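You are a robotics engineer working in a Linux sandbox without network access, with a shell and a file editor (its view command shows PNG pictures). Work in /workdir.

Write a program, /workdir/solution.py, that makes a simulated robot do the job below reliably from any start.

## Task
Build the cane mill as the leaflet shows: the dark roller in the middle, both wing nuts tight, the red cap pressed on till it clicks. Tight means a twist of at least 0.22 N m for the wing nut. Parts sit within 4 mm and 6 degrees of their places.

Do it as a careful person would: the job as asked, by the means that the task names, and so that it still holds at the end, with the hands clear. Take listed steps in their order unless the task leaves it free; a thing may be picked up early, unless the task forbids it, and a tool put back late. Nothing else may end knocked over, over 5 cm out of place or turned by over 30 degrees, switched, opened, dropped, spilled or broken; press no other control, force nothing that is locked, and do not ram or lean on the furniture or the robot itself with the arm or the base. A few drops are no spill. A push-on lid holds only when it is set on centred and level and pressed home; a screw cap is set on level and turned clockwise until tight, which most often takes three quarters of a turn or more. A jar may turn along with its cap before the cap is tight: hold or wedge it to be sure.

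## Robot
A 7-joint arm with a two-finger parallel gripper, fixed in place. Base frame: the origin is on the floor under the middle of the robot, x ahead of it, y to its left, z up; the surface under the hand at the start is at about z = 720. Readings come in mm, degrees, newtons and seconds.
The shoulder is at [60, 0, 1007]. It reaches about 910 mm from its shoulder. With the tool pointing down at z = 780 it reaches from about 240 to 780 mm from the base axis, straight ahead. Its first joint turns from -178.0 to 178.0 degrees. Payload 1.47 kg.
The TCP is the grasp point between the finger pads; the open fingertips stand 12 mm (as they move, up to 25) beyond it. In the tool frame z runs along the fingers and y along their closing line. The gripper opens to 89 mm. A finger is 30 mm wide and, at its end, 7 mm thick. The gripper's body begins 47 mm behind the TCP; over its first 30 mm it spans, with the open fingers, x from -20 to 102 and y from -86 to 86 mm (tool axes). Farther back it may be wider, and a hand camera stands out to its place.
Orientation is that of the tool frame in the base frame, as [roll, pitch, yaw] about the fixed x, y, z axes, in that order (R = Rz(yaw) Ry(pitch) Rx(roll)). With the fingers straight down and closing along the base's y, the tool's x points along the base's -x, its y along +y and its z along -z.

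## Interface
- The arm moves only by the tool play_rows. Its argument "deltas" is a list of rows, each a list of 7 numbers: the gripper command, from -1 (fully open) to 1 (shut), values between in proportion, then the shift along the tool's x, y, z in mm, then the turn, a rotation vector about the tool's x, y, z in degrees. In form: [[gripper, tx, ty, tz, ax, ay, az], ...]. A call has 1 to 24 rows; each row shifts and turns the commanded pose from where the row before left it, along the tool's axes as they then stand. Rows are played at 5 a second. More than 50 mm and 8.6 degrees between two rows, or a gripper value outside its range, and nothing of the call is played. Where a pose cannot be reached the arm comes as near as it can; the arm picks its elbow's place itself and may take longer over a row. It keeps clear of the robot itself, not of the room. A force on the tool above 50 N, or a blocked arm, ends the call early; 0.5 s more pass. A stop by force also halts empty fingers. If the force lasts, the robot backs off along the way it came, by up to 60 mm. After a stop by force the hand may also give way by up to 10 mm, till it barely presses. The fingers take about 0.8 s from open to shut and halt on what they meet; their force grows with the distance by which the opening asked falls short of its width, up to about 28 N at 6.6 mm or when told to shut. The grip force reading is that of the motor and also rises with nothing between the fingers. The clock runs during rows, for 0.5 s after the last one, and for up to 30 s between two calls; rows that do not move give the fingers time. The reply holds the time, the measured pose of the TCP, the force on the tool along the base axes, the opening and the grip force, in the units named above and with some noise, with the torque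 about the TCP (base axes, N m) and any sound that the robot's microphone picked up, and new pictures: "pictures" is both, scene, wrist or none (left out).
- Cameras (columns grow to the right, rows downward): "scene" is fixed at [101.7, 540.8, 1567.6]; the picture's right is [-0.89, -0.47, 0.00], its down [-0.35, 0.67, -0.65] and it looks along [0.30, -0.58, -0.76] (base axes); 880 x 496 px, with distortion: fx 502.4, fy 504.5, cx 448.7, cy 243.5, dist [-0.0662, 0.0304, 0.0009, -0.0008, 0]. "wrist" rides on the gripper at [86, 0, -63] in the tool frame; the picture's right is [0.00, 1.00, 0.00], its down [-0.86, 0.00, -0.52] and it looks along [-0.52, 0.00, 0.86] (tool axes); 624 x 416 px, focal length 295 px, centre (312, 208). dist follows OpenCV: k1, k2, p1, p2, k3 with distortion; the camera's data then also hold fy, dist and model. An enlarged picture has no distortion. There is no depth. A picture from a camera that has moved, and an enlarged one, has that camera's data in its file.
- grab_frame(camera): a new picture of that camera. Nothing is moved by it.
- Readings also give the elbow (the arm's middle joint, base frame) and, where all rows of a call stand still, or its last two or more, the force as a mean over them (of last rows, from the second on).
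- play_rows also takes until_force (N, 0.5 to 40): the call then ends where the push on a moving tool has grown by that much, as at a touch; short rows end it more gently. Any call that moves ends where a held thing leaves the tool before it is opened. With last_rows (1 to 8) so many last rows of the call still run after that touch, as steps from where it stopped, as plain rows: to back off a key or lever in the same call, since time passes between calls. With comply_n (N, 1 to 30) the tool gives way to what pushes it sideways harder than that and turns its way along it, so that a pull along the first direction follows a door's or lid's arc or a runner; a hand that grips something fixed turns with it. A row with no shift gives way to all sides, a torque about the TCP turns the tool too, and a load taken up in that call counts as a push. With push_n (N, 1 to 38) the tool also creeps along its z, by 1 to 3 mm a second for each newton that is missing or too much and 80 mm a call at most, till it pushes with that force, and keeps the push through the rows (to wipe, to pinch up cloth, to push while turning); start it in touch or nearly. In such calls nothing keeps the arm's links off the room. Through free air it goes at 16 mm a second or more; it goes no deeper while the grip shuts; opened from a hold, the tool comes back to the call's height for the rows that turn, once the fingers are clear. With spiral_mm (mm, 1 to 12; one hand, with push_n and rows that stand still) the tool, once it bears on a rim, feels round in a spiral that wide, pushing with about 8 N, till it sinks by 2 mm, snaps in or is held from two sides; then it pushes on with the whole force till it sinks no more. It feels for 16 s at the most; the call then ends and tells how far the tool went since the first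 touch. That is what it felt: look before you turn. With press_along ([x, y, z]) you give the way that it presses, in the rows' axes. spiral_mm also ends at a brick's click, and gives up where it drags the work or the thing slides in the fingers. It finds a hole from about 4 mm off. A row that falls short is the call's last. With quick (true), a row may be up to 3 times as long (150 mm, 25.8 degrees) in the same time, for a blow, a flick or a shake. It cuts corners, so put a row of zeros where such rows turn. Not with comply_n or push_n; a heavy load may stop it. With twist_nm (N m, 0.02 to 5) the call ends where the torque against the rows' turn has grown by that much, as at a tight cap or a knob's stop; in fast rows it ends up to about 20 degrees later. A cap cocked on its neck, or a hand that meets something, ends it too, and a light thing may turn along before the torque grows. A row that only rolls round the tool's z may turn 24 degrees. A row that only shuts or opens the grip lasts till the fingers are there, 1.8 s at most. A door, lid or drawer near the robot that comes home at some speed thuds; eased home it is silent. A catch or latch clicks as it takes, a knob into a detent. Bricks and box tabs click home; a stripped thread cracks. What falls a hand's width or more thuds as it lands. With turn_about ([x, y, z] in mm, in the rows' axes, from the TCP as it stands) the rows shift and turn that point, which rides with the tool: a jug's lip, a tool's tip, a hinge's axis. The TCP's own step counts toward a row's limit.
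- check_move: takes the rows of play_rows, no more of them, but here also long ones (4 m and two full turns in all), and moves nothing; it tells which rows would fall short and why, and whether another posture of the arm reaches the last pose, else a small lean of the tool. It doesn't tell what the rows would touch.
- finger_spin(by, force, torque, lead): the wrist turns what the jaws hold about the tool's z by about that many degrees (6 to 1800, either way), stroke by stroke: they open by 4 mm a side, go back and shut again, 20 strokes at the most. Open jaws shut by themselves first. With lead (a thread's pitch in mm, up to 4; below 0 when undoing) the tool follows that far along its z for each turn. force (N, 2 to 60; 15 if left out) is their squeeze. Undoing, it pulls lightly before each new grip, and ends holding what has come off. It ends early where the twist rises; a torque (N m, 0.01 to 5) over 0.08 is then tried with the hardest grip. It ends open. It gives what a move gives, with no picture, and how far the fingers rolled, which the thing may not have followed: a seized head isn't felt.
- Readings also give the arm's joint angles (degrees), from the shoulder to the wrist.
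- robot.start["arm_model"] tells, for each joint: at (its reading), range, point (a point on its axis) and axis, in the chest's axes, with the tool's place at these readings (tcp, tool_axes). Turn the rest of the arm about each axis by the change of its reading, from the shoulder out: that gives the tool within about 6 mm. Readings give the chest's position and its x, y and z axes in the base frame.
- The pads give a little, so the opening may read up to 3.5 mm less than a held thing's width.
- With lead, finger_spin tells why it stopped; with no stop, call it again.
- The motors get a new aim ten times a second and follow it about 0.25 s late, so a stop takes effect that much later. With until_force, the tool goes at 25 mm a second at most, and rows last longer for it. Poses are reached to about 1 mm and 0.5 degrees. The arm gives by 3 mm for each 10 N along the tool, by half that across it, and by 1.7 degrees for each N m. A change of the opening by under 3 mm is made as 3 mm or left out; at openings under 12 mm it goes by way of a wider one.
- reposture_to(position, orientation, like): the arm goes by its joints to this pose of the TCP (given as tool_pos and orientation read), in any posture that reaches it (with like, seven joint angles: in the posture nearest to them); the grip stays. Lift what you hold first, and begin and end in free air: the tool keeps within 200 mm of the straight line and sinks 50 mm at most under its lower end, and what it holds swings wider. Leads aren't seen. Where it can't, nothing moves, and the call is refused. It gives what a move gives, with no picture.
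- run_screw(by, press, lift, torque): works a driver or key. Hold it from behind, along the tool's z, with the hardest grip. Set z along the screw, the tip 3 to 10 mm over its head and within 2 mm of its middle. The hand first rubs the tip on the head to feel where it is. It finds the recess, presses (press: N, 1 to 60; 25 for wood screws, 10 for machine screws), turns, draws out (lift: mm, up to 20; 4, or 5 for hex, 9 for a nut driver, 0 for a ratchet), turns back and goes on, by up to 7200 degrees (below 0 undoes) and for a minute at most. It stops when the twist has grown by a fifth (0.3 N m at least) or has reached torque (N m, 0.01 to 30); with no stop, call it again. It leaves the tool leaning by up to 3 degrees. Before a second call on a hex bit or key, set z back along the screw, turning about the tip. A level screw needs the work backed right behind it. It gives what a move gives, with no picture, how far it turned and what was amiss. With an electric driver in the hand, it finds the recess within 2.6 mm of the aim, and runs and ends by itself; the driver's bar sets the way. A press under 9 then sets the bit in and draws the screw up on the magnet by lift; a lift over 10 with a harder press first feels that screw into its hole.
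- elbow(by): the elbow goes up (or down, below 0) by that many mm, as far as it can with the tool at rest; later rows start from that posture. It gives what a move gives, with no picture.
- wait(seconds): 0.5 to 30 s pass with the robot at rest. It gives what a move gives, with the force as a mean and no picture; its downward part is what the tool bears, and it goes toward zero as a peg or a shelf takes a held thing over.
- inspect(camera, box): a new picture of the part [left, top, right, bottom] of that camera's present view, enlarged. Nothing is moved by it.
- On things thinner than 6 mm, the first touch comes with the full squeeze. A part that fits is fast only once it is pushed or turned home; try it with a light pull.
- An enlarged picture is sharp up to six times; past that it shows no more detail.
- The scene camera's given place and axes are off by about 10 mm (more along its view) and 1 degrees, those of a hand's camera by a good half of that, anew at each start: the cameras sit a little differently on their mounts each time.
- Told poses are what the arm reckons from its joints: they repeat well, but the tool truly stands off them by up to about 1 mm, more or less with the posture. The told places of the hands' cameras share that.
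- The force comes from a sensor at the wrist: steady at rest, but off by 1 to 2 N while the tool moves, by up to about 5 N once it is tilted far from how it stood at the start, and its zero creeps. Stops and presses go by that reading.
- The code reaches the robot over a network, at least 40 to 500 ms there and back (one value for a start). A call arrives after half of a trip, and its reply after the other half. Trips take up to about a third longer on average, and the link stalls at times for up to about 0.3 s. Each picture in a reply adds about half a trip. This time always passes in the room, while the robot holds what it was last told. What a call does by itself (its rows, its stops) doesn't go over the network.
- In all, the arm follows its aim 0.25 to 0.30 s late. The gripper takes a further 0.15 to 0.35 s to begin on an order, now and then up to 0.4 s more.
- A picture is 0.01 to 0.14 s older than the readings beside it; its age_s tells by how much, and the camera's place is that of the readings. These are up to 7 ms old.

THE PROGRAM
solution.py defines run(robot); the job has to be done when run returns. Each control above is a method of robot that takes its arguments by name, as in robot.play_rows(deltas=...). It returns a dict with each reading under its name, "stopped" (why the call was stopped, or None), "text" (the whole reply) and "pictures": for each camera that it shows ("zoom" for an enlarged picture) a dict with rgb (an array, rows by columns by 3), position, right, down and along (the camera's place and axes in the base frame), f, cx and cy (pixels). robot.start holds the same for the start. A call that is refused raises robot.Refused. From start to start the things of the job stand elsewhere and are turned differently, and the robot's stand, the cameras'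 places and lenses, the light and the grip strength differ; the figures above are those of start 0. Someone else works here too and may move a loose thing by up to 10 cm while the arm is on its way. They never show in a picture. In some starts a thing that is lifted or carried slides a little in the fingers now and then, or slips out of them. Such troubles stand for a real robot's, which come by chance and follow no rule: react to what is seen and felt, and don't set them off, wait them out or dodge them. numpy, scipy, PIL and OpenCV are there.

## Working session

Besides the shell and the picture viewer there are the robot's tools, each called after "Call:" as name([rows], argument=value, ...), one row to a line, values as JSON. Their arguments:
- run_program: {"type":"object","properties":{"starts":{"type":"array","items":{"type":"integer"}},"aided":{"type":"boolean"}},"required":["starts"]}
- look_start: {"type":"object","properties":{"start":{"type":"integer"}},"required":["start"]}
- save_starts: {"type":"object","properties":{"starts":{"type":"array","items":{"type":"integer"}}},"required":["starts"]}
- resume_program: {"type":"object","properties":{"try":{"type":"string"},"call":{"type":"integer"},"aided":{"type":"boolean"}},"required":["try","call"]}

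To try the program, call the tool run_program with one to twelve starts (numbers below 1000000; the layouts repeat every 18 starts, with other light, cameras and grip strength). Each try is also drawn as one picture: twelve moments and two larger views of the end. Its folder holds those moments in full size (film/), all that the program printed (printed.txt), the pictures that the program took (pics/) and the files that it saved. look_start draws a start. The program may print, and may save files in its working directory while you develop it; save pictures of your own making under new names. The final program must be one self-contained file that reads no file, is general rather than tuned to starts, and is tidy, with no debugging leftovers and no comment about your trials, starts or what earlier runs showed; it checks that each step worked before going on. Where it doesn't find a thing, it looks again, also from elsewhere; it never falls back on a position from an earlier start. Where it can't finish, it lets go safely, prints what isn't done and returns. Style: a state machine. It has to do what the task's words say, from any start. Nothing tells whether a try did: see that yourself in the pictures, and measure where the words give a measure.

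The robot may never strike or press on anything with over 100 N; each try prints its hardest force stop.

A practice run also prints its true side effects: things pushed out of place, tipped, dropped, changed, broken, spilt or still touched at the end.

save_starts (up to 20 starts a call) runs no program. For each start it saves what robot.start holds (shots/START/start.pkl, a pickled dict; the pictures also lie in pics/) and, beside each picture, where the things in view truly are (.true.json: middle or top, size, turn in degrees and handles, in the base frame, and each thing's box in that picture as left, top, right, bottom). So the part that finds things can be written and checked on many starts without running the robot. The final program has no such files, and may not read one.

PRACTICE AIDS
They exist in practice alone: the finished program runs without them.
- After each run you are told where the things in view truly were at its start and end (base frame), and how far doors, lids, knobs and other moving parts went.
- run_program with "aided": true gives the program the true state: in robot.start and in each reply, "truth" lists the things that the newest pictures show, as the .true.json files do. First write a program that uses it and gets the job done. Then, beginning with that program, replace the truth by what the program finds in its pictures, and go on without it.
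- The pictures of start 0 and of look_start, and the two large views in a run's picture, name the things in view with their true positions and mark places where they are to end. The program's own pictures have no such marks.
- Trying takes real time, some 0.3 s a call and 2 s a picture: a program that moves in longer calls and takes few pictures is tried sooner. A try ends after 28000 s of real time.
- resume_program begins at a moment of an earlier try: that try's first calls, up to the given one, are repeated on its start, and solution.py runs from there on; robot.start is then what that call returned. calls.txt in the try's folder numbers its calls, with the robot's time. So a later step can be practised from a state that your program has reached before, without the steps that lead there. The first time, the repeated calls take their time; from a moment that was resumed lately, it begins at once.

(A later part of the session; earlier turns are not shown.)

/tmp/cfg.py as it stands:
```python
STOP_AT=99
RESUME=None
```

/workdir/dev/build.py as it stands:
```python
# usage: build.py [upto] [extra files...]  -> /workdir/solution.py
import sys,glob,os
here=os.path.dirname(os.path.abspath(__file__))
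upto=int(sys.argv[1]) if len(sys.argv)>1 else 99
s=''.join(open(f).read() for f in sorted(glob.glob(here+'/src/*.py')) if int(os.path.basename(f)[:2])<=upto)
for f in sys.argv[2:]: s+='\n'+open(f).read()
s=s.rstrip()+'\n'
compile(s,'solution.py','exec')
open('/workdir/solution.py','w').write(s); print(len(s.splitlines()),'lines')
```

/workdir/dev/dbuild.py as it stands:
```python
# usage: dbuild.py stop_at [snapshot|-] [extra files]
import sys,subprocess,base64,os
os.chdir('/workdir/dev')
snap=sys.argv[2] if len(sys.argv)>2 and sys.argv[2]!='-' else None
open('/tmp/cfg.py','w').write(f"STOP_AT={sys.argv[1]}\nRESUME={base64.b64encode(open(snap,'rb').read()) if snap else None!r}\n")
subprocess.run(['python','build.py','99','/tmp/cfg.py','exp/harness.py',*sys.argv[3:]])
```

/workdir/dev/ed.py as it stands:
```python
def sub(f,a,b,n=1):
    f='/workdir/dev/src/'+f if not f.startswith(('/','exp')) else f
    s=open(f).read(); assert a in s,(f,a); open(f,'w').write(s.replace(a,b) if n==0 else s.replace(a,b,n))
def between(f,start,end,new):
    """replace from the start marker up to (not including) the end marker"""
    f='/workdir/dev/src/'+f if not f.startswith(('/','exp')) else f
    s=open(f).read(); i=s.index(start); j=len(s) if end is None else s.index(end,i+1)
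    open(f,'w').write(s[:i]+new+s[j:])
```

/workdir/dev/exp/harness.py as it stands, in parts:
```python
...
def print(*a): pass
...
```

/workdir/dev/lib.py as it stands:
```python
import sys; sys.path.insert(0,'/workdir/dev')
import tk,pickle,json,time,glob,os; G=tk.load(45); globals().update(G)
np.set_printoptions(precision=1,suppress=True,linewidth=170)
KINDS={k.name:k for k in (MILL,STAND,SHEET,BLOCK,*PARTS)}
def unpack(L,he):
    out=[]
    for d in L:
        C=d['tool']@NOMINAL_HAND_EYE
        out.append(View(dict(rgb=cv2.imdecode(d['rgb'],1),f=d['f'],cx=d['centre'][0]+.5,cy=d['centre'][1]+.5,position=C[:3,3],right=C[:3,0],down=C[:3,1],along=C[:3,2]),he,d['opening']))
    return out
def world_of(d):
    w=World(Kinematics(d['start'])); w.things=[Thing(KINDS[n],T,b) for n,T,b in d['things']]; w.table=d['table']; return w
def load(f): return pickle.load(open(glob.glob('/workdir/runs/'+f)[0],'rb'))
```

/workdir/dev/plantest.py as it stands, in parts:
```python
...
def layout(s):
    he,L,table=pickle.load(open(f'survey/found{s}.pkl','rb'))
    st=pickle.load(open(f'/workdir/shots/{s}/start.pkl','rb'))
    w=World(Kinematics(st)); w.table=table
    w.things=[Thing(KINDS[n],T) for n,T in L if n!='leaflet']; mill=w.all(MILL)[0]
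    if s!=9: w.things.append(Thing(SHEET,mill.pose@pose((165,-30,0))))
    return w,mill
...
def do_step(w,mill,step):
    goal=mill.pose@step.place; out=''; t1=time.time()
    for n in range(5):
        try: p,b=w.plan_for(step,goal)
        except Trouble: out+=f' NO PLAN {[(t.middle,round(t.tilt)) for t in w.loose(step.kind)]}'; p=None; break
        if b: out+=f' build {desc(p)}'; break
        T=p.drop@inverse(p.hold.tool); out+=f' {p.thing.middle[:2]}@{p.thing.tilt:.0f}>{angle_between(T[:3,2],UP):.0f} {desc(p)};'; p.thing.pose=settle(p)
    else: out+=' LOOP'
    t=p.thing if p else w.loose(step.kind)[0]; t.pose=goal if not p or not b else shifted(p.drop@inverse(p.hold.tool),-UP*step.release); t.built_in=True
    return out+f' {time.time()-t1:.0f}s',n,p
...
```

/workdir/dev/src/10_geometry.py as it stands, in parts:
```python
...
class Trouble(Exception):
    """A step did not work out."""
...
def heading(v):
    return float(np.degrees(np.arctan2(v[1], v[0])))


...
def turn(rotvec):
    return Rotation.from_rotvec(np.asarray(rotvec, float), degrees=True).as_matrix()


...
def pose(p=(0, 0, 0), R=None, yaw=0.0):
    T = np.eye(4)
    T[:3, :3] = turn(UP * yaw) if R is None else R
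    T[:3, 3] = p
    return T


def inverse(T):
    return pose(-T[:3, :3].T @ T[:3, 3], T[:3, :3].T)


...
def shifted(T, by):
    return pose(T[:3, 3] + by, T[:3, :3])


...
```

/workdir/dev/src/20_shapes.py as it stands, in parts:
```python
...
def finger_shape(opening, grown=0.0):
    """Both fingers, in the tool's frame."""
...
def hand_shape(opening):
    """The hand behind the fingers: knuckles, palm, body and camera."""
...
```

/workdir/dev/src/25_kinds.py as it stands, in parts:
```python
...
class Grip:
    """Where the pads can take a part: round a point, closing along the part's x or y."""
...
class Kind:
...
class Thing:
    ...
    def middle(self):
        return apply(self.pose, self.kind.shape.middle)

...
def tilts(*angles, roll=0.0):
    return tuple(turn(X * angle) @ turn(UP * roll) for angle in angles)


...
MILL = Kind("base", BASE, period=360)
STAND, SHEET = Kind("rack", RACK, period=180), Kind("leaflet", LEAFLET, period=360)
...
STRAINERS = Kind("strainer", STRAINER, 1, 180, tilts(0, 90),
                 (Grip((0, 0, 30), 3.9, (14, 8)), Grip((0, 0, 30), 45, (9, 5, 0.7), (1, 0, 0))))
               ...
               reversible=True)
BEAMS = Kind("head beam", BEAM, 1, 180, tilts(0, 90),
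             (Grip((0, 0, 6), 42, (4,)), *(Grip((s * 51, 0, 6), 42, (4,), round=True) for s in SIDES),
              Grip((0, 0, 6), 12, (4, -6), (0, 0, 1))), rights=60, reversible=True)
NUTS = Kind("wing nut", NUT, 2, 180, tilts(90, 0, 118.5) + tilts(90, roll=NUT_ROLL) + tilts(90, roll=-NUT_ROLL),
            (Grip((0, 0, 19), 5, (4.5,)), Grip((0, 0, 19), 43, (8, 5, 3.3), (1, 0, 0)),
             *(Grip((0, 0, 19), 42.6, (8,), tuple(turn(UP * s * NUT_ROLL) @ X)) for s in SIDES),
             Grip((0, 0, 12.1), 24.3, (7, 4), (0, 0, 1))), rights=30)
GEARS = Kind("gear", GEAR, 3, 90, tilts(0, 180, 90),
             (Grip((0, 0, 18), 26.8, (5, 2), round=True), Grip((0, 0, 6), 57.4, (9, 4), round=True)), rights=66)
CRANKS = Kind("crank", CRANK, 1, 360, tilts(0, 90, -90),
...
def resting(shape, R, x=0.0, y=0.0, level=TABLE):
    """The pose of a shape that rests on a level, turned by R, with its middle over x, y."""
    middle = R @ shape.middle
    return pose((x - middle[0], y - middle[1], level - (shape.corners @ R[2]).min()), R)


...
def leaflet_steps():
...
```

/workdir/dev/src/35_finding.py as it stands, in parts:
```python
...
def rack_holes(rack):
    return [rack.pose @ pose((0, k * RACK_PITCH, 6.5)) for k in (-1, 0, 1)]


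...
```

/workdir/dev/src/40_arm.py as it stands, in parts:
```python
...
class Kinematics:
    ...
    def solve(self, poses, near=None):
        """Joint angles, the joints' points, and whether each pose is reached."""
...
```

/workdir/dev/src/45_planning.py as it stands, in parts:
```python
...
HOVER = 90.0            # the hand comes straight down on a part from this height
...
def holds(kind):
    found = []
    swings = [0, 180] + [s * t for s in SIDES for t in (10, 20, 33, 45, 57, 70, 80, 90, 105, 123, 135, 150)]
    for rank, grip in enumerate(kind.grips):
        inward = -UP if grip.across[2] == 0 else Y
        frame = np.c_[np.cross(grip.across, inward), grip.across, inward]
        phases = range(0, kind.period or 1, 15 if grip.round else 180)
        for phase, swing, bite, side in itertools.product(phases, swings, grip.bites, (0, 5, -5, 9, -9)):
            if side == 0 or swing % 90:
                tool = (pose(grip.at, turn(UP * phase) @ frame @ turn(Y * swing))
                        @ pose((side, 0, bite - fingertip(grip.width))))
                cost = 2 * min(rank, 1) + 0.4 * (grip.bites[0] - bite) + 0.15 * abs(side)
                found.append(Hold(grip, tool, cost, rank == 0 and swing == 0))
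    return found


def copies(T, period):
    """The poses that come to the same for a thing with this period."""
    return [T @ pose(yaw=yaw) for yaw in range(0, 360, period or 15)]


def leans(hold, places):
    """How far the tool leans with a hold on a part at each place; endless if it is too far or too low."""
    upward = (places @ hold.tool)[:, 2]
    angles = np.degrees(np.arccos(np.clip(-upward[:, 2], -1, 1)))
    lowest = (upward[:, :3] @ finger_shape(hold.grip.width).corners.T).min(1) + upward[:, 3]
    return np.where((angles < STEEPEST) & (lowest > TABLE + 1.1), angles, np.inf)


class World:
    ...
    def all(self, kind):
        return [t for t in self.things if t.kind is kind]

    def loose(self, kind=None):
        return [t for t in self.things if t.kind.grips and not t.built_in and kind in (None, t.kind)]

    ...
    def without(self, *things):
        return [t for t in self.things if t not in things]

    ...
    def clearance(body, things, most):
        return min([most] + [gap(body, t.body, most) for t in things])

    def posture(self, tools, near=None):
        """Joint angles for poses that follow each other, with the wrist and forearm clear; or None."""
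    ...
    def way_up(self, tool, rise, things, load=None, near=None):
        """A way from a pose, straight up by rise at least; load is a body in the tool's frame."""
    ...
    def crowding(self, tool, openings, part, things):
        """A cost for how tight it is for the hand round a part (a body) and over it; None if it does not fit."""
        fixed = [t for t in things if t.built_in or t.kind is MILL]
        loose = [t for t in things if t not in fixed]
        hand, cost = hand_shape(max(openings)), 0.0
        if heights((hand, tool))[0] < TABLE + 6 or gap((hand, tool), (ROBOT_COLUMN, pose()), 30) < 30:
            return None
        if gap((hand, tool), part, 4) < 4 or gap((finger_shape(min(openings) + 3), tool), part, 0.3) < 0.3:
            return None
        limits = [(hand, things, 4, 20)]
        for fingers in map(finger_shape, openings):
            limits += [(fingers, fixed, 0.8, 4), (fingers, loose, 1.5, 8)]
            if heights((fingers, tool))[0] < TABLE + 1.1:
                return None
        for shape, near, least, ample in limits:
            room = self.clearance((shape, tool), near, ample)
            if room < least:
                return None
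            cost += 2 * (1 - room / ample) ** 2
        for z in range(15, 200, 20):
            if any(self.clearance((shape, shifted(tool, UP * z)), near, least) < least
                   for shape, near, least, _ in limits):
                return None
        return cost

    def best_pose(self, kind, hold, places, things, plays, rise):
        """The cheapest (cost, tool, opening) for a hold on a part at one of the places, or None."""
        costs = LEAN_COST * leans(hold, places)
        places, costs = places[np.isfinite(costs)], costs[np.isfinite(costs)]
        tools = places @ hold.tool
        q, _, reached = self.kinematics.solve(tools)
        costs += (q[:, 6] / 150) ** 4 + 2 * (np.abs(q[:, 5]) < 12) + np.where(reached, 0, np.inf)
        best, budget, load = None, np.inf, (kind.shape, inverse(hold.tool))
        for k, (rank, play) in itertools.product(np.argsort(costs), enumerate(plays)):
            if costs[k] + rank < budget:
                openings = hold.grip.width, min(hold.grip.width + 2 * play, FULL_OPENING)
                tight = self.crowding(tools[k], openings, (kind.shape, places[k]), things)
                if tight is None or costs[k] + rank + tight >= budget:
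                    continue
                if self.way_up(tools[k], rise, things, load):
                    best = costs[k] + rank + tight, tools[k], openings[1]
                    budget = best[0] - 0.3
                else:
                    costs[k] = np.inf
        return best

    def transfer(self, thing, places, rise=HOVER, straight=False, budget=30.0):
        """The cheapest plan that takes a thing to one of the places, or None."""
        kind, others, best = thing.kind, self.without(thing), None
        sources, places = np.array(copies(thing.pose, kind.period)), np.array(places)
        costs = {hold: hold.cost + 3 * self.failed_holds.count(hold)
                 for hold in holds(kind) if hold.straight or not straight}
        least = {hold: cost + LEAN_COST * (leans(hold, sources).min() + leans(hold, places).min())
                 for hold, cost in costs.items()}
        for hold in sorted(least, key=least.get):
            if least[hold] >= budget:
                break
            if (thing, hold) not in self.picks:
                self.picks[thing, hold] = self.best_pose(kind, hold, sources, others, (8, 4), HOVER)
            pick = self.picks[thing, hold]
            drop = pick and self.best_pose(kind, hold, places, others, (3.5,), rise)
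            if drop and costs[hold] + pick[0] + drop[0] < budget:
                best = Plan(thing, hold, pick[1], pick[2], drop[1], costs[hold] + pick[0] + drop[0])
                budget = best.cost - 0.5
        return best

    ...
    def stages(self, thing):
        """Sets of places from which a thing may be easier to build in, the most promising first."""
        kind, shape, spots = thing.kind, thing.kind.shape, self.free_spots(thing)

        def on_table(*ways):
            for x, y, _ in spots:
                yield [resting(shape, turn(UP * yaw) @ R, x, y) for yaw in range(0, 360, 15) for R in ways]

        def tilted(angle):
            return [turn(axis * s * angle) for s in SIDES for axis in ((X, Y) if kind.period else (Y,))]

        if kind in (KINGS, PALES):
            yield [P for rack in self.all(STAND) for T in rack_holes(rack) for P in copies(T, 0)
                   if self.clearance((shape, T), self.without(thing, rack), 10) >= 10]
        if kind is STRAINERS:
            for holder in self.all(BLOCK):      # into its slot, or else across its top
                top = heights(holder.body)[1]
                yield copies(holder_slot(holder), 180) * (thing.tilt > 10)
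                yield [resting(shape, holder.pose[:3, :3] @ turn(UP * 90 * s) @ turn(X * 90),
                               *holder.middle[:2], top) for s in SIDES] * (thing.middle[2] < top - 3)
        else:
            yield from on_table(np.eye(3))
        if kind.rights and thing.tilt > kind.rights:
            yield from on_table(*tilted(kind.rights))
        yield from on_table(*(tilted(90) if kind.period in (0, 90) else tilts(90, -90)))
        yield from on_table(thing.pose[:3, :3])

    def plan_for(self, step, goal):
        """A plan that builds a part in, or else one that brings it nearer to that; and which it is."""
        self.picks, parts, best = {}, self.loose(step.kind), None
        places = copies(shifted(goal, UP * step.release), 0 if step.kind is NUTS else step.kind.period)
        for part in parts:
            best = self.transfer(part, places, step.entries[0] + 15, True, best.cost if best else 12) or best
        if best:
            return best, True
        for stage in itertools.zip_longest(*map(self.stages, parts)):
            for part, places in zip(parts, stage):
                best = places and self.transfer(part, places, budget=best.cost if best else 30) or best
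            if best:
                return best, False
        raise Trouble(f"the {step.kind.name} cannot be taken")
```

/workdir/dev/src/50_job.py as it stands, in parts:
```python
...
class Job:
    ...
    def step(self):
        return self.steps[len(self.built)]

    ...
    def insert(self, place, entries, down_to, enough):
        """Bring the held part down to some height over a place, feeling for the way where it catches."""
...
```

```bash
cd /workdir/dev; cat > /tmp/dbg.py <<'E'
import sys; sys.argv=['x']; __name__='x'
exec(open('/workdir/dev/plantest.py').read())
w,mill=layout(0); S=leaflet_steps()
for st in S[:9]:
    t=w.loose(st.kind)[0]; t.pose=mill.pose@st.place; t.built_in=True
st=S[9]; part=w.loose(BEAMS)[0]; goal=mill.pose@st.place; oth=w.without(part)
for h in holds(BEAMS):
    if h.straight:
        for P in copies(goal,180):
            tool=P@h.tool; op=(42,49)
            print(leans(h,np.array([P])),w.crowding(tool,op,(BEAM,P),oth),[ (t.kind.name,round(gap((hand_shape(49),tool),t.body,30),1),round(gap((finger_shape(42),tool),t.body,30),1)) for t in oth if t.built_in and gap((hand_shape(49),tool),t.body,30)<30], w.way_up(tool,83,oth,(BEAM,inverse(h.tool))) is not None)
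E
python /tmp/dbg.py; grep -n "def crowding" -A28 /tmp/src_v4/45_planning.py; grep -n "BEAMS =" -A3 /tmp/src_v4/25_kinds.py
```

```text
[0.] None [('dark roller', np.float64(3.7), np.float64(6.9))] True
[0.] None [('dark roller', np.float64(3.7), np.float64(6.9))] True
129:    def crowding(self, tool, openings, part, things):
130-        """A cost for how tight it is for the hand round a part (a body); None if it does not fit."""
131-        fixed = [t for t in things if t.built_in or t.kind is MILL]
132-        loose = [t for t in things if t not in fixed]
133-        cost = 0.0
134-        for opening in openings:
135-            fingers, hand = (finger_shape(opening), tool), (hand_shape(opening), tool)
136-            if heights(fingers)[0] < TABLE + 1.2 or heights(hand)[0] < TABLE + 6:
137-                return None
138-            for body, near, least, ample in ((fingers, fixed, 0.8, 4), (fingers, loose, 1.5, 8),
139-                                             (hand, things, 4, 20)):
140-                room = self.clearance(body, near, ample)
141-                if room < least:
142-                    return None
143-                cost += 2 * (1 - room / ample) ** 2
144-        hand, fingers = (hand_shape(max(openings)), tool), (finger_shape(max(openings)), tool)
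145-        if gap(hand, part, 4) < 4 or gap(fingers, part, 1) < 1 or gap(hand, (ROBOT_COLUMN, pose()), 30) < 30:
146-            return None
147-        return cost
148-
149-    def best_pose(self, kind, hold, places, things, plays, rise, budget):
150-        """The cheapest (cost, tool, opening) for a hold on a part at one of the places, or None."""
151-        tools = np.array(places) @ hold.tool
152-        leans = np.degrees(np.arccos(np.clip(-tools[:, 2, 2], -1, 1)))
153-        usable = np.flatnonzero((leans < STEEPEST) & (0.06 * leans < budget))
154-        if not len(usable):
155-            return None
156-        angles, _, reached = self.kinematics.solve(tools[usable])
157-        costs = {k: 0.06 * leans[k] + (q[6] / 150) ** 4 + 2 * (abs(q[5]) < 12)
53:BEAMS = Kind("head beam", BEAM, 1, 180, (0,), (Grip((0, 0, 6), 42, (4,)),
54-                                               *(Grip((s * 51, 0, 6), 42, (4,), round=True) for s in SIDES)))
55-NUTS = Kind("wing nut", NUT, 2, 180, (90, 0, 180),
56-            (Grip((0, 0, 19), 5, (4.5,)), Grip((0, 0, 19), 43, (7, 5), (1, 0, 0))))
```

```bash
cd /workdir/dev; python - <<'E'
import sys; sys.path.insert(0,'/workdir/dev')
from ed import *
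sub('45_planning.py','limits = [(hand, things, 4, 20)]','limits = [(hand, fixed, 3, 20), (hand, loose, 4, 20)]')
E
cat > /tmp/dbg.py <<'E'
import sys; sys.argv=['x']; __name__='x'
exec(open('/workdir/dev/plantest.py').read())
w,mill=layout(0); S=leaflet_steps()
for st in S[:13]:
    t=w.loose(st.kind)[0]; t.pose=mill.pose@st.place; t.built_in=True
n=w.loose(NUTS)[0]; oth=w.without(n)
for roll in (0,19,10):
  n.pose=resting(NUT,turn(X*90)@turn(UP*roll),432,215)
  src=np.array(copies(n.pose,180)); print('roll',roll)
  import collections; C=collections.Counter()
  for h in holds(NUTS):
    if np.isfinite(leans(h,src)).any():
        r=w.best_pose(NUTS,h,src,oth,(8,4),90)
        if r: C[NUTS.grips.index(h.grip)]+=1
  print(C)
  for h in holds(NUTS):
    if NUTS.grips.index(h.grip) in (2,3) and np.isfinite(leans(h,src)).any() and roll==19 and h.cost<2.1:
        k=leans(h,src).argmin(); tool=src[k]@h.tool
        print(NUTS.grips.index(h.grip),leans(h,src).min().round(),gap((finger_shape(h.grip.width+3),tool),(NUT,src[k]),3),w.crowding(tool,(h.grip.width,h.grip.width+8),(NUT,src[k]),oth))
E
python /tmp/dbg.py
```

```text
roll 0
Counter({1: 56, 4: 26})
roll 19
Counter({4: 32, 3: 2})
3 0.0 1.7992580248116923 0.0
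3 0.0 1.7992580248116532 0.0
roll 10
Counter({4: 29})
```

```bash
cd /workdir/dev; python - <<'E'
import sys; sys.path.insert(0,'/workdir/dev')
from ed import *
sub('45_planning.py','''            return [turn(axis * s * angle) for s in SIDES for axis in ((X, Y) if kind.period else (Y,))]
''','''            axes = {grip.across for grip in kind.grips if grip.across[2] == 0} | {(int(kind.period > 0), 0, 0)}
            return [turn(np.multiply(axis, s * angle)) for s in SIDES for axis in axes if any(axis)]
''')
E
sed -i 's/t=p.thing if p else w.loose(step.kind)\[0\];/t=p.thing if p else (w.loose(step.kind)+[Thing(step.kind,goal)])[0];/' plantest.py
timeout 570 python plantest.py 0 1 2 3 4 5 6 7 8 9 10 11 12 13 14 15 16 17 2>&1 | cut -c1-230
```

```text
== 0
  right pillar: [ 554. -522.]@0>0 g0 hc0.0 c1.2 L10/10; build g0 hc0.0 c0.1 L0/0 19s
  left wing nut: [709. 199.]@90>30 g1 hc2.0 c5.6 L0/60; build g0 hc0.0 c0.3 L0/0 2s
  right wing nut: [318. -24.]@90>90 g1 hc2.0 c2.0 L0/0; [432. 215.]@90>90 g4 hc3.2 c4.6 L9/10; [432. 215.]@90>30 g3 hc2.0 c5.7 L0/60; build g0 hc0.0 c0.2 L0/0 3s  t=48
== 1
  left wing nut: [480. 206.]@90>0 g1 hc4.5 c10.0 L57/33; build g0 hc0.0 c0.2 L0/0 1s
  right wing nut: [328. -94.]@90>30 g1 hc2.0 c5.6 L0/60; build g0 hc0.0 c0.2 L0/0 0s
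  right gear: [ 587. -634.]@0>0 g0 hc2.5 c6.7 L33/33; build g0 hc0.0 c0.0 L0/0 5s  t=24
== 2
  right roller: [753. 498.]@90>90 g1 hc2.0 c7.4 L45/45; [484. 381.]@90>0 g1 hc2.0 c8.2 L33/57; [650. 370.]@0>0 g0 hc0.0 c1.2 L10/10; [650. 370.]@0>0 g0 hc0.0 c1.2 L10/10; [650. 370.]@0>0 g0 hc0.0 c1.2 L10/10; LOOP 9s
  head beam: [683. -24.]@0>0 g2 hc2.0 c2.5 L0/0; build g0 hc0.0 c1.4 L0/0 1s
  right upper bush: [601. 587.]@0>0 g0 hc0.0 c2.4 L20/20; build g0 hc0.0 c0.5 L0/0 1s
  left wing nut: [373. 114.]@90>30 g1 hc2.0 c6.9 L0/60; build g0 hc0.0 c0.3 L0/0 2s
  right wing nut: [341.  23.]@90>30 g1 hc2.0 c6.9 L0/60; build g0 hc0.0 c0.3 L0/0 1s  t=28
== 3
  right pillar: [ 655. -466.]@0>0 g0 hc0.0 c1.2 L10/10; build g0 hc0.0 c0.1 L0/0 1s  t=21
== 4
  right wing nut: NO PLAN [] 0s  t=19
== 5
  right roller: [659. 436.]@0>0 g0 hc0.8 c2.0 L10/10; build g0 hc0.0 c0.0 L0/0 1s  t=24
== 6
  right roller: [597. 477.]@0>0 g0 hc0.0 c1.2 L10/10; build g0 hc0.0 c0.0 L0/0 1s
  right upper bush: [266.  17.]@0>0 g0 hc0.0 c1.2 L10/10; build g0 hc0.0 c0.5 L0/0 1s  t=18
== 7
  right roller: [696. 285.]@0>0 g0 hc0.0 c1.2 L10/10; build g0 hc0.0 c0.1 L0/0 2s
  right wing nut: [644. 109.]@90>90 g4 hc3.2 c5.7 L10/10; [380. 288.]@90>30 g3 hc2.0 c6.0 L0/60; build g0 hc0.0 c0.2 L0/0 2s  t=26
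== 8
  left upper bush: [699. 357.]@0>0 g0 hc0.0 c1.2 L10/10; build g0 hc0.0 c0.5 L0/0 2s
  right upper bush: [600. 563.]@3>0 g0 hc0.0 c2.5 L21/20; build g0 hc0.0 c0.5 L0/0 1s
  right wing nut: [617. 290.]@90>90 g1 hc2.0 c2.5 L0/0; [343. 350.]@90>90 g4 hc3.2 c4.7 L9/10; [343. 350.]@90>30 g3 hc2.0 c5.8 L0/60; build g0 hc0.0 c0.2 L0/0 4s
  crank: [386.  18.]@0>0 g1 hc2.0 c2.7 L0/0; build g0 hc0.0 c1.0 L0/0 2s  t=23
== 9
  strainer: NO PLAN [] 0s
  middle roller: [642. 138.]@60>0 g0 hc0.8 c4.4 L3/57; build g0 hc0.0 c0.0 L0/0 1s
  right upper bush: [761. 370.]@0>0 g0 hc0.0 c2.5 L20/20; build g0 hc0.0 c0.5 L0/0 1s
  right wing nut: NO PLAN [] 0s  t=14
== 10
  right wing nut: NO PLAN [] 0s  t=26
== 11
  right roller: NO PLAN [] 0s
  right pillar: [ 677. -428.]@0>0 g0 hc0.0 c1.2 L10/10; build g0 hc0.0 c0.1 L0/0 0s
  right upper bush: [792. 204.]@0>0 g0 hc0.0 c1.2 L10/10; build g0 hc0.0 c0.5 L0/0 1s
  right gear: NO PLAN [(array([ 806., -368.,  731.]), 0)] 12s
  crank: [ 687. -340.]@0>0 g1 hc2.0 c3.5 L0/0; build g0 hc0.0 c0.3 L0/0 2s  t=29
== 12
  right wing nut: NO PLAN [] 0s  t=18
== 13
  right roller: [664. 434.]@2>0 g0 hc0.0 c1.3 L12/10; build g0 hc0.0 c0.0 L0/0 0s  t=17
== 14
  right upper bush: [790. 214.]@0>0 g0 hc0.8 c2.9 L10/10; build g0 hc0.0 c0.5 L0/0 2s
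  red cap: [272.  28.]@0>0 g0 hc0.8 c2.0 L10/10; build g0 hc0.0 c0.1 L0/0 1s  t=23
== 15
  right roller: [729. 166.]@90>90 g1 hc2.0 c2.0 L0/0; [425. 186.]@90>0 g1 hc2.0 c7.4 L33/57; build g0 hc0.0 c0.0 L0/0 2s
  left upper bush: NO PLAN [] 0s
  right upper bush: NO PLAN [] 0s
  red cap: NO PLAN [(array([ 377., -105.,  726.]), 0)] 14s  t=25
== 16
  head beam: NO PLAN [(array([445., -18., 726.]), 0)] 2s
  right upper bush: [718. 372.]@0>0 g0 hc0.0 c1.2 L10/10; build g0 hc0.0 c0.5 L0/0 1s  t=20
== 17
  middle roller: [644.  42.]@90>0 g0 hc0.8 c6.3 L33/57; build g0 hc0.0 c0.0 L0/0 1s
  head beam: NO PLAN [(array([ 648., -524.,  726.]), 0)] 3s  t=29
```

```bash
cd /workdir/dev; cat > /tmp/dbg.py <<'E'
import sys; sys.argv=['x']; __name__='x'
exec(open('/workdir/dev/plantest.py').read())
import collections,inspect
def upto(s,n):
    w,mill=layout(s); S=leaflet_steps()
    for st in S[:n]:
        L=sorted(w.loose(st.kind),key=lambda t:np.linalg.norm(t.middle[:2]-(450,0)))
        t=L[0] if L else Thing(st.kind,pose()); t.pose=mill.pose@st.place; t.built_in=True
    return w,mill,S[n]
def why(w,t):
    C=collections.Counter(); oth=w.without(t); src=np.array(copies(t.pose,t.kind.period))
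    for h in holds(t.kind):
        L=leans(h,src)
        for P,l in zip(src,L):
            if not np.isfinite(l): continue
            tool=P@h.tool; g=t.kind.grips.index(h.grip)
            if not w.kinematics.solve([tool])[2][0]: C['reach']+=1; continue
            op=(h.grip.width,h.grip.width+8)
            if w.crowding(tool,op,(t.kind.shape,P),oth) is None:
                hit=[o.kind.name for o in oth if w.crowding(tool,op,(t.kind.shape,P),[o]) is None] if w.crowding(tool,op,(t.kind.shape,P),[]) is not None else ['self']
                C[f'crowd g{g} {sorted(set(hit))}']+=1; continue
            if w.posture([tool]) is None: C[f'posture g{g}']+=1; continue
            if not w.way_up(tool,90,oth,(t.kind.shape,inverse(h.tool))): C[f'way g{g} L{l:.0f}']+=1; continue
            C[f'ok g{g} L{l:.0f}']+=1
    print(t.kind.name,t.middle,dict(C))
if __name__=='x':
  for s,n in ((11,17),(15,19),(16,9),(17,9)):
    w,mill,st=upto(s,n); why(w,w.loose(st.kind)[-1])
E
timeout 550 python /tmp/dbg.py
```

```text
gear [ 806. -368.  731.] {'reach': 1881, "crowd g0 ['self']": 188, "crowd g0 ['leaflet']": 18, "crowd g0 ['crank', 'leaflet']": 1}
red cap [ 377. -105.  726.] {"crowd g0 ['base', 'crank']": 182, "crowd g0 ['base', 'crank', 'strainer']": 161, "crowd g0 ['base', 'crank', 'gear', 'head beam', 'pale roller']": 33, "crowd g0 ['bush', 'crank', 'dark roller', 'gear', 'head beam', 'pale roller']": 11, "crowd g0 ['bush', 'crank', 'dark roller', 'gear', 'head beam']": 11, "crowd g0 ['base', 'bush', 'crank', 'dark roller', 'gear', 'head beam', 'pale roller']": 41, "crowd g0 ['base', 'crank', 'head beam']": 2, 'reach': 95, "crowd g0 ['base', 'crank', 'gear']": 23, "crowd g0 ['base', 'bush', 'crank', 'dark roller', 'gear', 'head beam']": 7, "crowd g0 ['crank']": 26, "crowd g0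 ['base', 'crank', 'gear', 'pale roller']": 4, "crowd g0 ['base', 'crank', 'gear', 'strainer']": 20, "crowd g0 ['base', 'crank', 'dark roller', 'gear', 'strainer']": 1, "crowd g0 ['crank', 'dark roller', 'gear', 'head beam']": 3, "crowd g0 ['base', 'crank', 'dark roller', 'gear', 'head beam', 'pale roller']": 6, "crowd g0 ['base', 'crank', 'dark roller', 'gear', 'head beam', 'pale roller', 'strainer']": 7, "crowd g0 ['base', 'crank', 'gear', 'head beam', 'pale roller', 'strainer']": 7, "crowd g0 ['base', 'crank', 'gear', 'pale roller', 'strainer']": 8, "crowd g0 ['crank', 'dark roller', 'gear', 'head beam', 'pale roller']": 1, "crowd g0 ['crank', 'gear', 'head beam', 'pale roller']": 5, "crowd g0 ['base', 'crank', 'dark roller', 'gear', 'head beam']": 4, "crowd g0 ['crank', 'gear']": 3, "crowd g0 ['base', 'crank', 'gear', 'head beam', 'strainer']": 2, "crowd g0 ['crank', 'dark roller', 'gear']": 2, "crowd g0 ['base', 'crank', 'dark roller', 'gear', 'pale roller']": 1, "crowd g0 ['base', 'bush', 'crank', 'dark roller', 'gear', 'head beam', 'pale roller', 'pillar', 'strainer', 'wing nut']": 8, "crowd g0 ['base', 'crank', 'gear', 'head beam', 'pale roller', 'pillar', 'strainer', 'wing nut']": 13, "crowd g0 ['base', 'crank', 'dark roller', 'gear', 'head beam', 'pale roller', 'strainer', 'wing nut']": 1, "crowd g0 ['base', 'crank', 'gear', 'head beam', 'pale roller', 'strainer', 'wing nut']": 4, "crowd g0 ['base', 'crank', 'gear', 'head beam', 'strainer', 'wing nut']": 1, "crowd g0 ['base', 'bush', 'crank', 'gear', 'head beam', 'pale roller', 'pillar', 'strainer', 'wing nut']": 1, "crowd g0 ['base', 'crank', 'wing nut']": 1, "crowd g0 ['base', 'crank', 'gear', 'head beam', 'pale roller', 'pillar']": 1, "crowd g0 ['base', 'crank', 'head beam', 'pillar', 'strainer', 'wing nut']":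 2, "crowd g0 ['base', 'crank', 'head beam', 'wing nut']": 2, "crowd g0 ['base', 'crank', 'gear', 'head beam', 'pale roller', 'pillar', 'wing nut']": 2, "crowd g0 ['base', 'crank', 'gear', 'head beam', 'pillar', 'strainer', 'wing nut']": 2, "crowd g0 ['base', 'crank', 'dark roller', 'gear', 'head beam', 'pale roller', 'pillar', 'strainer', 'wing nut']": 2, "crowd g0 ['base', 'bush', 'crank', 'dark roller', 'gear', 'head beam', 'pale roller', 'pillar', 'wing nut']": 2, "crowd g0 ['base']": 3, "crowd g0 ['base', 'crank', 'strainer holder']": 6, "crowd g0 ['base', 'bush', 'crank', 'dark roller', 'gear', 'head beam', 'pale roller', 'strainer']": 8, "crowd g0 ['self']": 45, "crowd g1 ['base', 'crank']": 7, "crowd g1 ['base', 'crank', 'strainer']": 8, "crowd g1 ['base', 'crank', 'gear', 'head beam', 'pale roller']": 3, "crowd g1 ['bush', 'crank', 'dark roller', 'gear', 'head beam', 'pale roller']": 1, "crowd g1 ['bush', 'crank', 'dark roller', 'gear', 'head beam']": 1, "crowd g1 ['base', 'bush', 'crank', 'dark roller', 'gear', 'head beam', 'pale roller']": 1, "crowd g1 ['base', 'crank', 'head beam']": 1}
head beam [445. -18. 726.] {"crowd g0 ['base']": 2, "crowd g1 ['base', 'strainer']": 3, "crowd g1 ['base']": 3, "crowd g1 ['self']": 16, 'reach': 4, "crowd g2 ['base']": 3, "crowd g2 ['base', 'strainer']": 3, "crowd g2 ['self']": 16}
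head beam [ 648. -524.  726.] {'reach': 50}
```

```bash
cd /workdir/dev; python - <<'E'
import sys; sys.path.insert(0,'/workdir/dev')
from ed import *
f='45_planning.py'
sub(f,'(0, 5, -5, 9, -9)','(0, 6, -6, 11, -11)')
sub(f,'''        for phase, swing, bite, side in itertools.product(phases, swings, grip.bites, (0, 6, -6, 11, -11)):''','''        for phase, swing, bite, side in itertools.product(phases, swings, grip.bites, (0, 6, -6, 11, -11)):''')
sub(f,'''    def transfer(self''','''    def can_take(self, kind, T, things, straight=False):
        sources = np.array(copies(T, kind.period))
        return any(self.best_pose(kind, hold, sources, things, (4,), HOVER)
                   for hold in holds(kind) if hold.straight or not straight)

    def transfer(self''')
sub(f,'''        places, costs = places[np.isfinite(costs)], costs[np.isfinite(costs)]
''','''        places, costs = places[np.isfinite(costs)], costs[np.isfinite(costs)]
        if not len(places):
            return None
''')
between(f,'''            yield [P for rack in self.all(STAND)''','''        if kind is STRAINERS:''','''            yield [P for rack in self.all(STAND) for T in rack_holes(rack)
                   if self.clearance((shape, T), self.without(thing, rack), 10) >= 10
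                   and self.can_take(kind, T, self.without(thing), straight=True) for P in copies(T, 0)]
''')
between(f,'    def plan_for',None,'''    def trapped(self, newcomer):
        """The loose parts that touch the mill, or could not be taken once a newcomer is built in."""
        mill = [t for t in self.things if t.built_in or t.kind is MILL] + [newcomer]
        return [t for t in self.loose() if gap(t.body, newcomer.body, 200) < 200
                and (self.clearance(t.body, mill, 2) < 2 or not self.can_take(t.kind, t.pose, mill))]

    def plan_for(self, step, goal):
        """A plan that builds a part in, or else one that prepares for that; and which it is."""
        self.picks, parts, best = {}, self.loose(step.kind), None
        places = copies(shifted(goal, UP * step.release), 0 if step.kind is NUTS else step.kind.period)
        neighbours = [t for t in self.loose() if t not in parts and self.clearance(t.body, parts, 60) < 60]
        for group in (self.trapped(Thing(step.kind, goal, True)), parts, neighbours):
            for part in (t for t in group if t in parts):
                best = self.transfer(part, places, step.entries[0] + 15, True, best.cost if best else 12) or best
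            if best:
                return best, True
            for stage in itertools.zip_longest(*map(self.stages, group)):
                for part, spots in zip(group, stage):
                    best = spots and self.transfer(part, spots, budget=best.cost if best else 30) or best
                if best:
                    return best, False
        raise Trouble(f"the {step.kind.name} cannot be taken")


''')
f='25_kinds.py'
between(f,'BEAMS = Kind','NUTS = Kind','''BEAMS = Kind("head beam", BEAM, 1, 180, tilts(0, 90),
             (*(Grip((k * SOCKET_PITCH, 0, 6), 42, (4, 1.5), round=True) for k in (0, 1, -1)),
              *(Grip((s * 85, 0, 6), 27.4, (4,)) for s in SIDES), Grip((0, 0, 6), 12, (4, -6), (0, 0, 1))),
             rights=60, reversible=True)
''')
sub(f,'Grip((0, 0, 6), 57.4, (9, 4), round=True)','Grip((0, 0, 6), 57.4, (9, 4, 1.5), round=True)')
E
cat > /tmp/dbg2.py <<'E'
src=open('/tmp/dbg.py').read().split("if __name__=='x'")[0]; exec(src)
w,mill,st=upto(16,9); b=w.loose(BEAMS)[0]; P=inverse(mill.pose)@b.pose; print(P[:3,3],heading(P[:3,0]),gap(b.body,mill.body,99)); why(w,b)
w,mill,st=upto(17,9); why(w,w.loose(BEAMS)[0])
E
python /tmp/dbg2.py
```

```text
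[-98. -44.   0.] 94.40391120538015 10.7
head beam [445. -18. 726.] {"crowd g0 ['base']": 51, "crowd g0 ['base', 'strainer']": 43, "crowd g0 ['self']": 315, "crowd g0 ['base', 'pale roller', 'strainer']": 6, "crowd g0 ['base', 'pale roller']": 2, "crowd g0 ['base', 'pale roller', 'pillar']": 2, 'reach': 158, "crowd g0 ['base', 'dark roller', 'pale roller', 'strainer']": 3, "crowd g0 ['base', 'dark roller', 'strainer']": 3, "crowd g1 ['base', 'strainer']": 47, "crowd g1 ['base']": 52, "crowd g1 ['self']": 321, "crowd g1 ['base', 'dark roller', 'strainer']": 2, "crowd g1 ['base', 'dark roller', 'pale roller']": 2, "crowd g1 ['base', 'pale roller', 'strainer']": 2, "crowd g1 ['base', 'pale roller']": 1, "crowd g1 ['base', 'dark roller', 'pale roller', 'strainer']": 1, "crowd g1 ['base', 'bush', 'dark roller', 'pale roller', 'strainer']": 1, "crowd g2 ['base']": 49, "crowd g2 ['base', 'strainer']": 49, "crowd g2 ['self']": 318, "crowd g2 ['base', 'dark roller', 'strainer']": 2, "crowd g2 ['base', 'dark roller', 'pale roller', 'strainer']": 2, "crowd g2 ['base', 'dark roller', 'pale roller', 'pillar', 'strainer']": 2, "crowd g2 ['base', 'strainer', 'wing nut']": 1, "crowd g2 ['base', 'pale roller', 'strainer']": 4, "crowd g2 ['base', 'pale roller']": 1, "crowd g3 ['base']": 2, "crowd g3 ['self']": 4, "crowd g4 ['base']": 2, "crowd g4 ['self']": 4}
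head beam [ 648. -524.  726.] {'reach': 1204, 'ok g0 L20': 10, 'ok g0 L33': 7, 'ok g0 L45': 3, 'ok g0 L57': 3, "crowd g0 ['self']": 35, 'ok g1 L10': 12, 'ok g1 L20': 6, 'ok g1 L33': 4, 'ok g1 L45': 3, 'ok g1 L57': 3, "crowd g1 ['self']": 69, 'ok g2 L33': 4, 'ok g2 L45': 3, 'ok g2 L57': 2, 'posture g2': 1, 'ok g2 L10': 8, 'ok g2 L20': 4, "crowd g2 ['self']": 69, 'ok g3 L0': 1, "crowd g3 ['self']": 1}
```

```bash
cd /workdir/dev; python - <<'E'
import sys; sys.path.insert(0,'/workdir/dev')
from ed import *
sub('25_kinds.py','*(Grip((s * 85, 0, 6), 27.4, (4,)) for s in SIDES), Grip((0, 0, 6), 12, (4, -6), (0, 0, 1))),','*(Grip((s * STUD_Y, 0, 6), 30, (4, 1.5), round=True) for s in SIDES),\n              Grip((0, 0, 6), 12, (4, -6), (0, 0, 1))),')
E
sed -i 's/^w,mill,st=upto(17.*//' /tmp/dbg2.py; python /tmp/dbg2.py | grep -o "'ok[^,]*"; python - <<'E'
import json
for t in json.load(open('/workdir/shots/16/pics/000_scene.true.json'))['things'] if isinstance(json.load(open('/workdir/shots/16/pics/000_scene.true.json')),dict) else json.load(open('/workdir/shots/16/pics/000_scene.true.json')):
    if any(k in str(t) for k in('beam','base')): print(t)
E
```

```text
'ok g3 L0': 1
'ok g3 L10': 6
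'ok g3 L45': 1
'ok g3 L57': 1
'ok g3 L20': 2
'ok g4 L0': 1
'ok g4 L10': 6
'ok g4 L57': 1
'ok g4 L20': 1}
{'name': 'red head beam', 'centre': [432.0, -24.0, 726.0], 'size': [242.0, 42.0, 12.0], 'yaw': -85.0, 'tilt': 0, 'foot_top_z': [720.0, 732.0], 'box': [406, 226, 463, 295]}
```

```bash
cd /workdir/dev; python dbuild.py 99
```

```text
2180 lines
```

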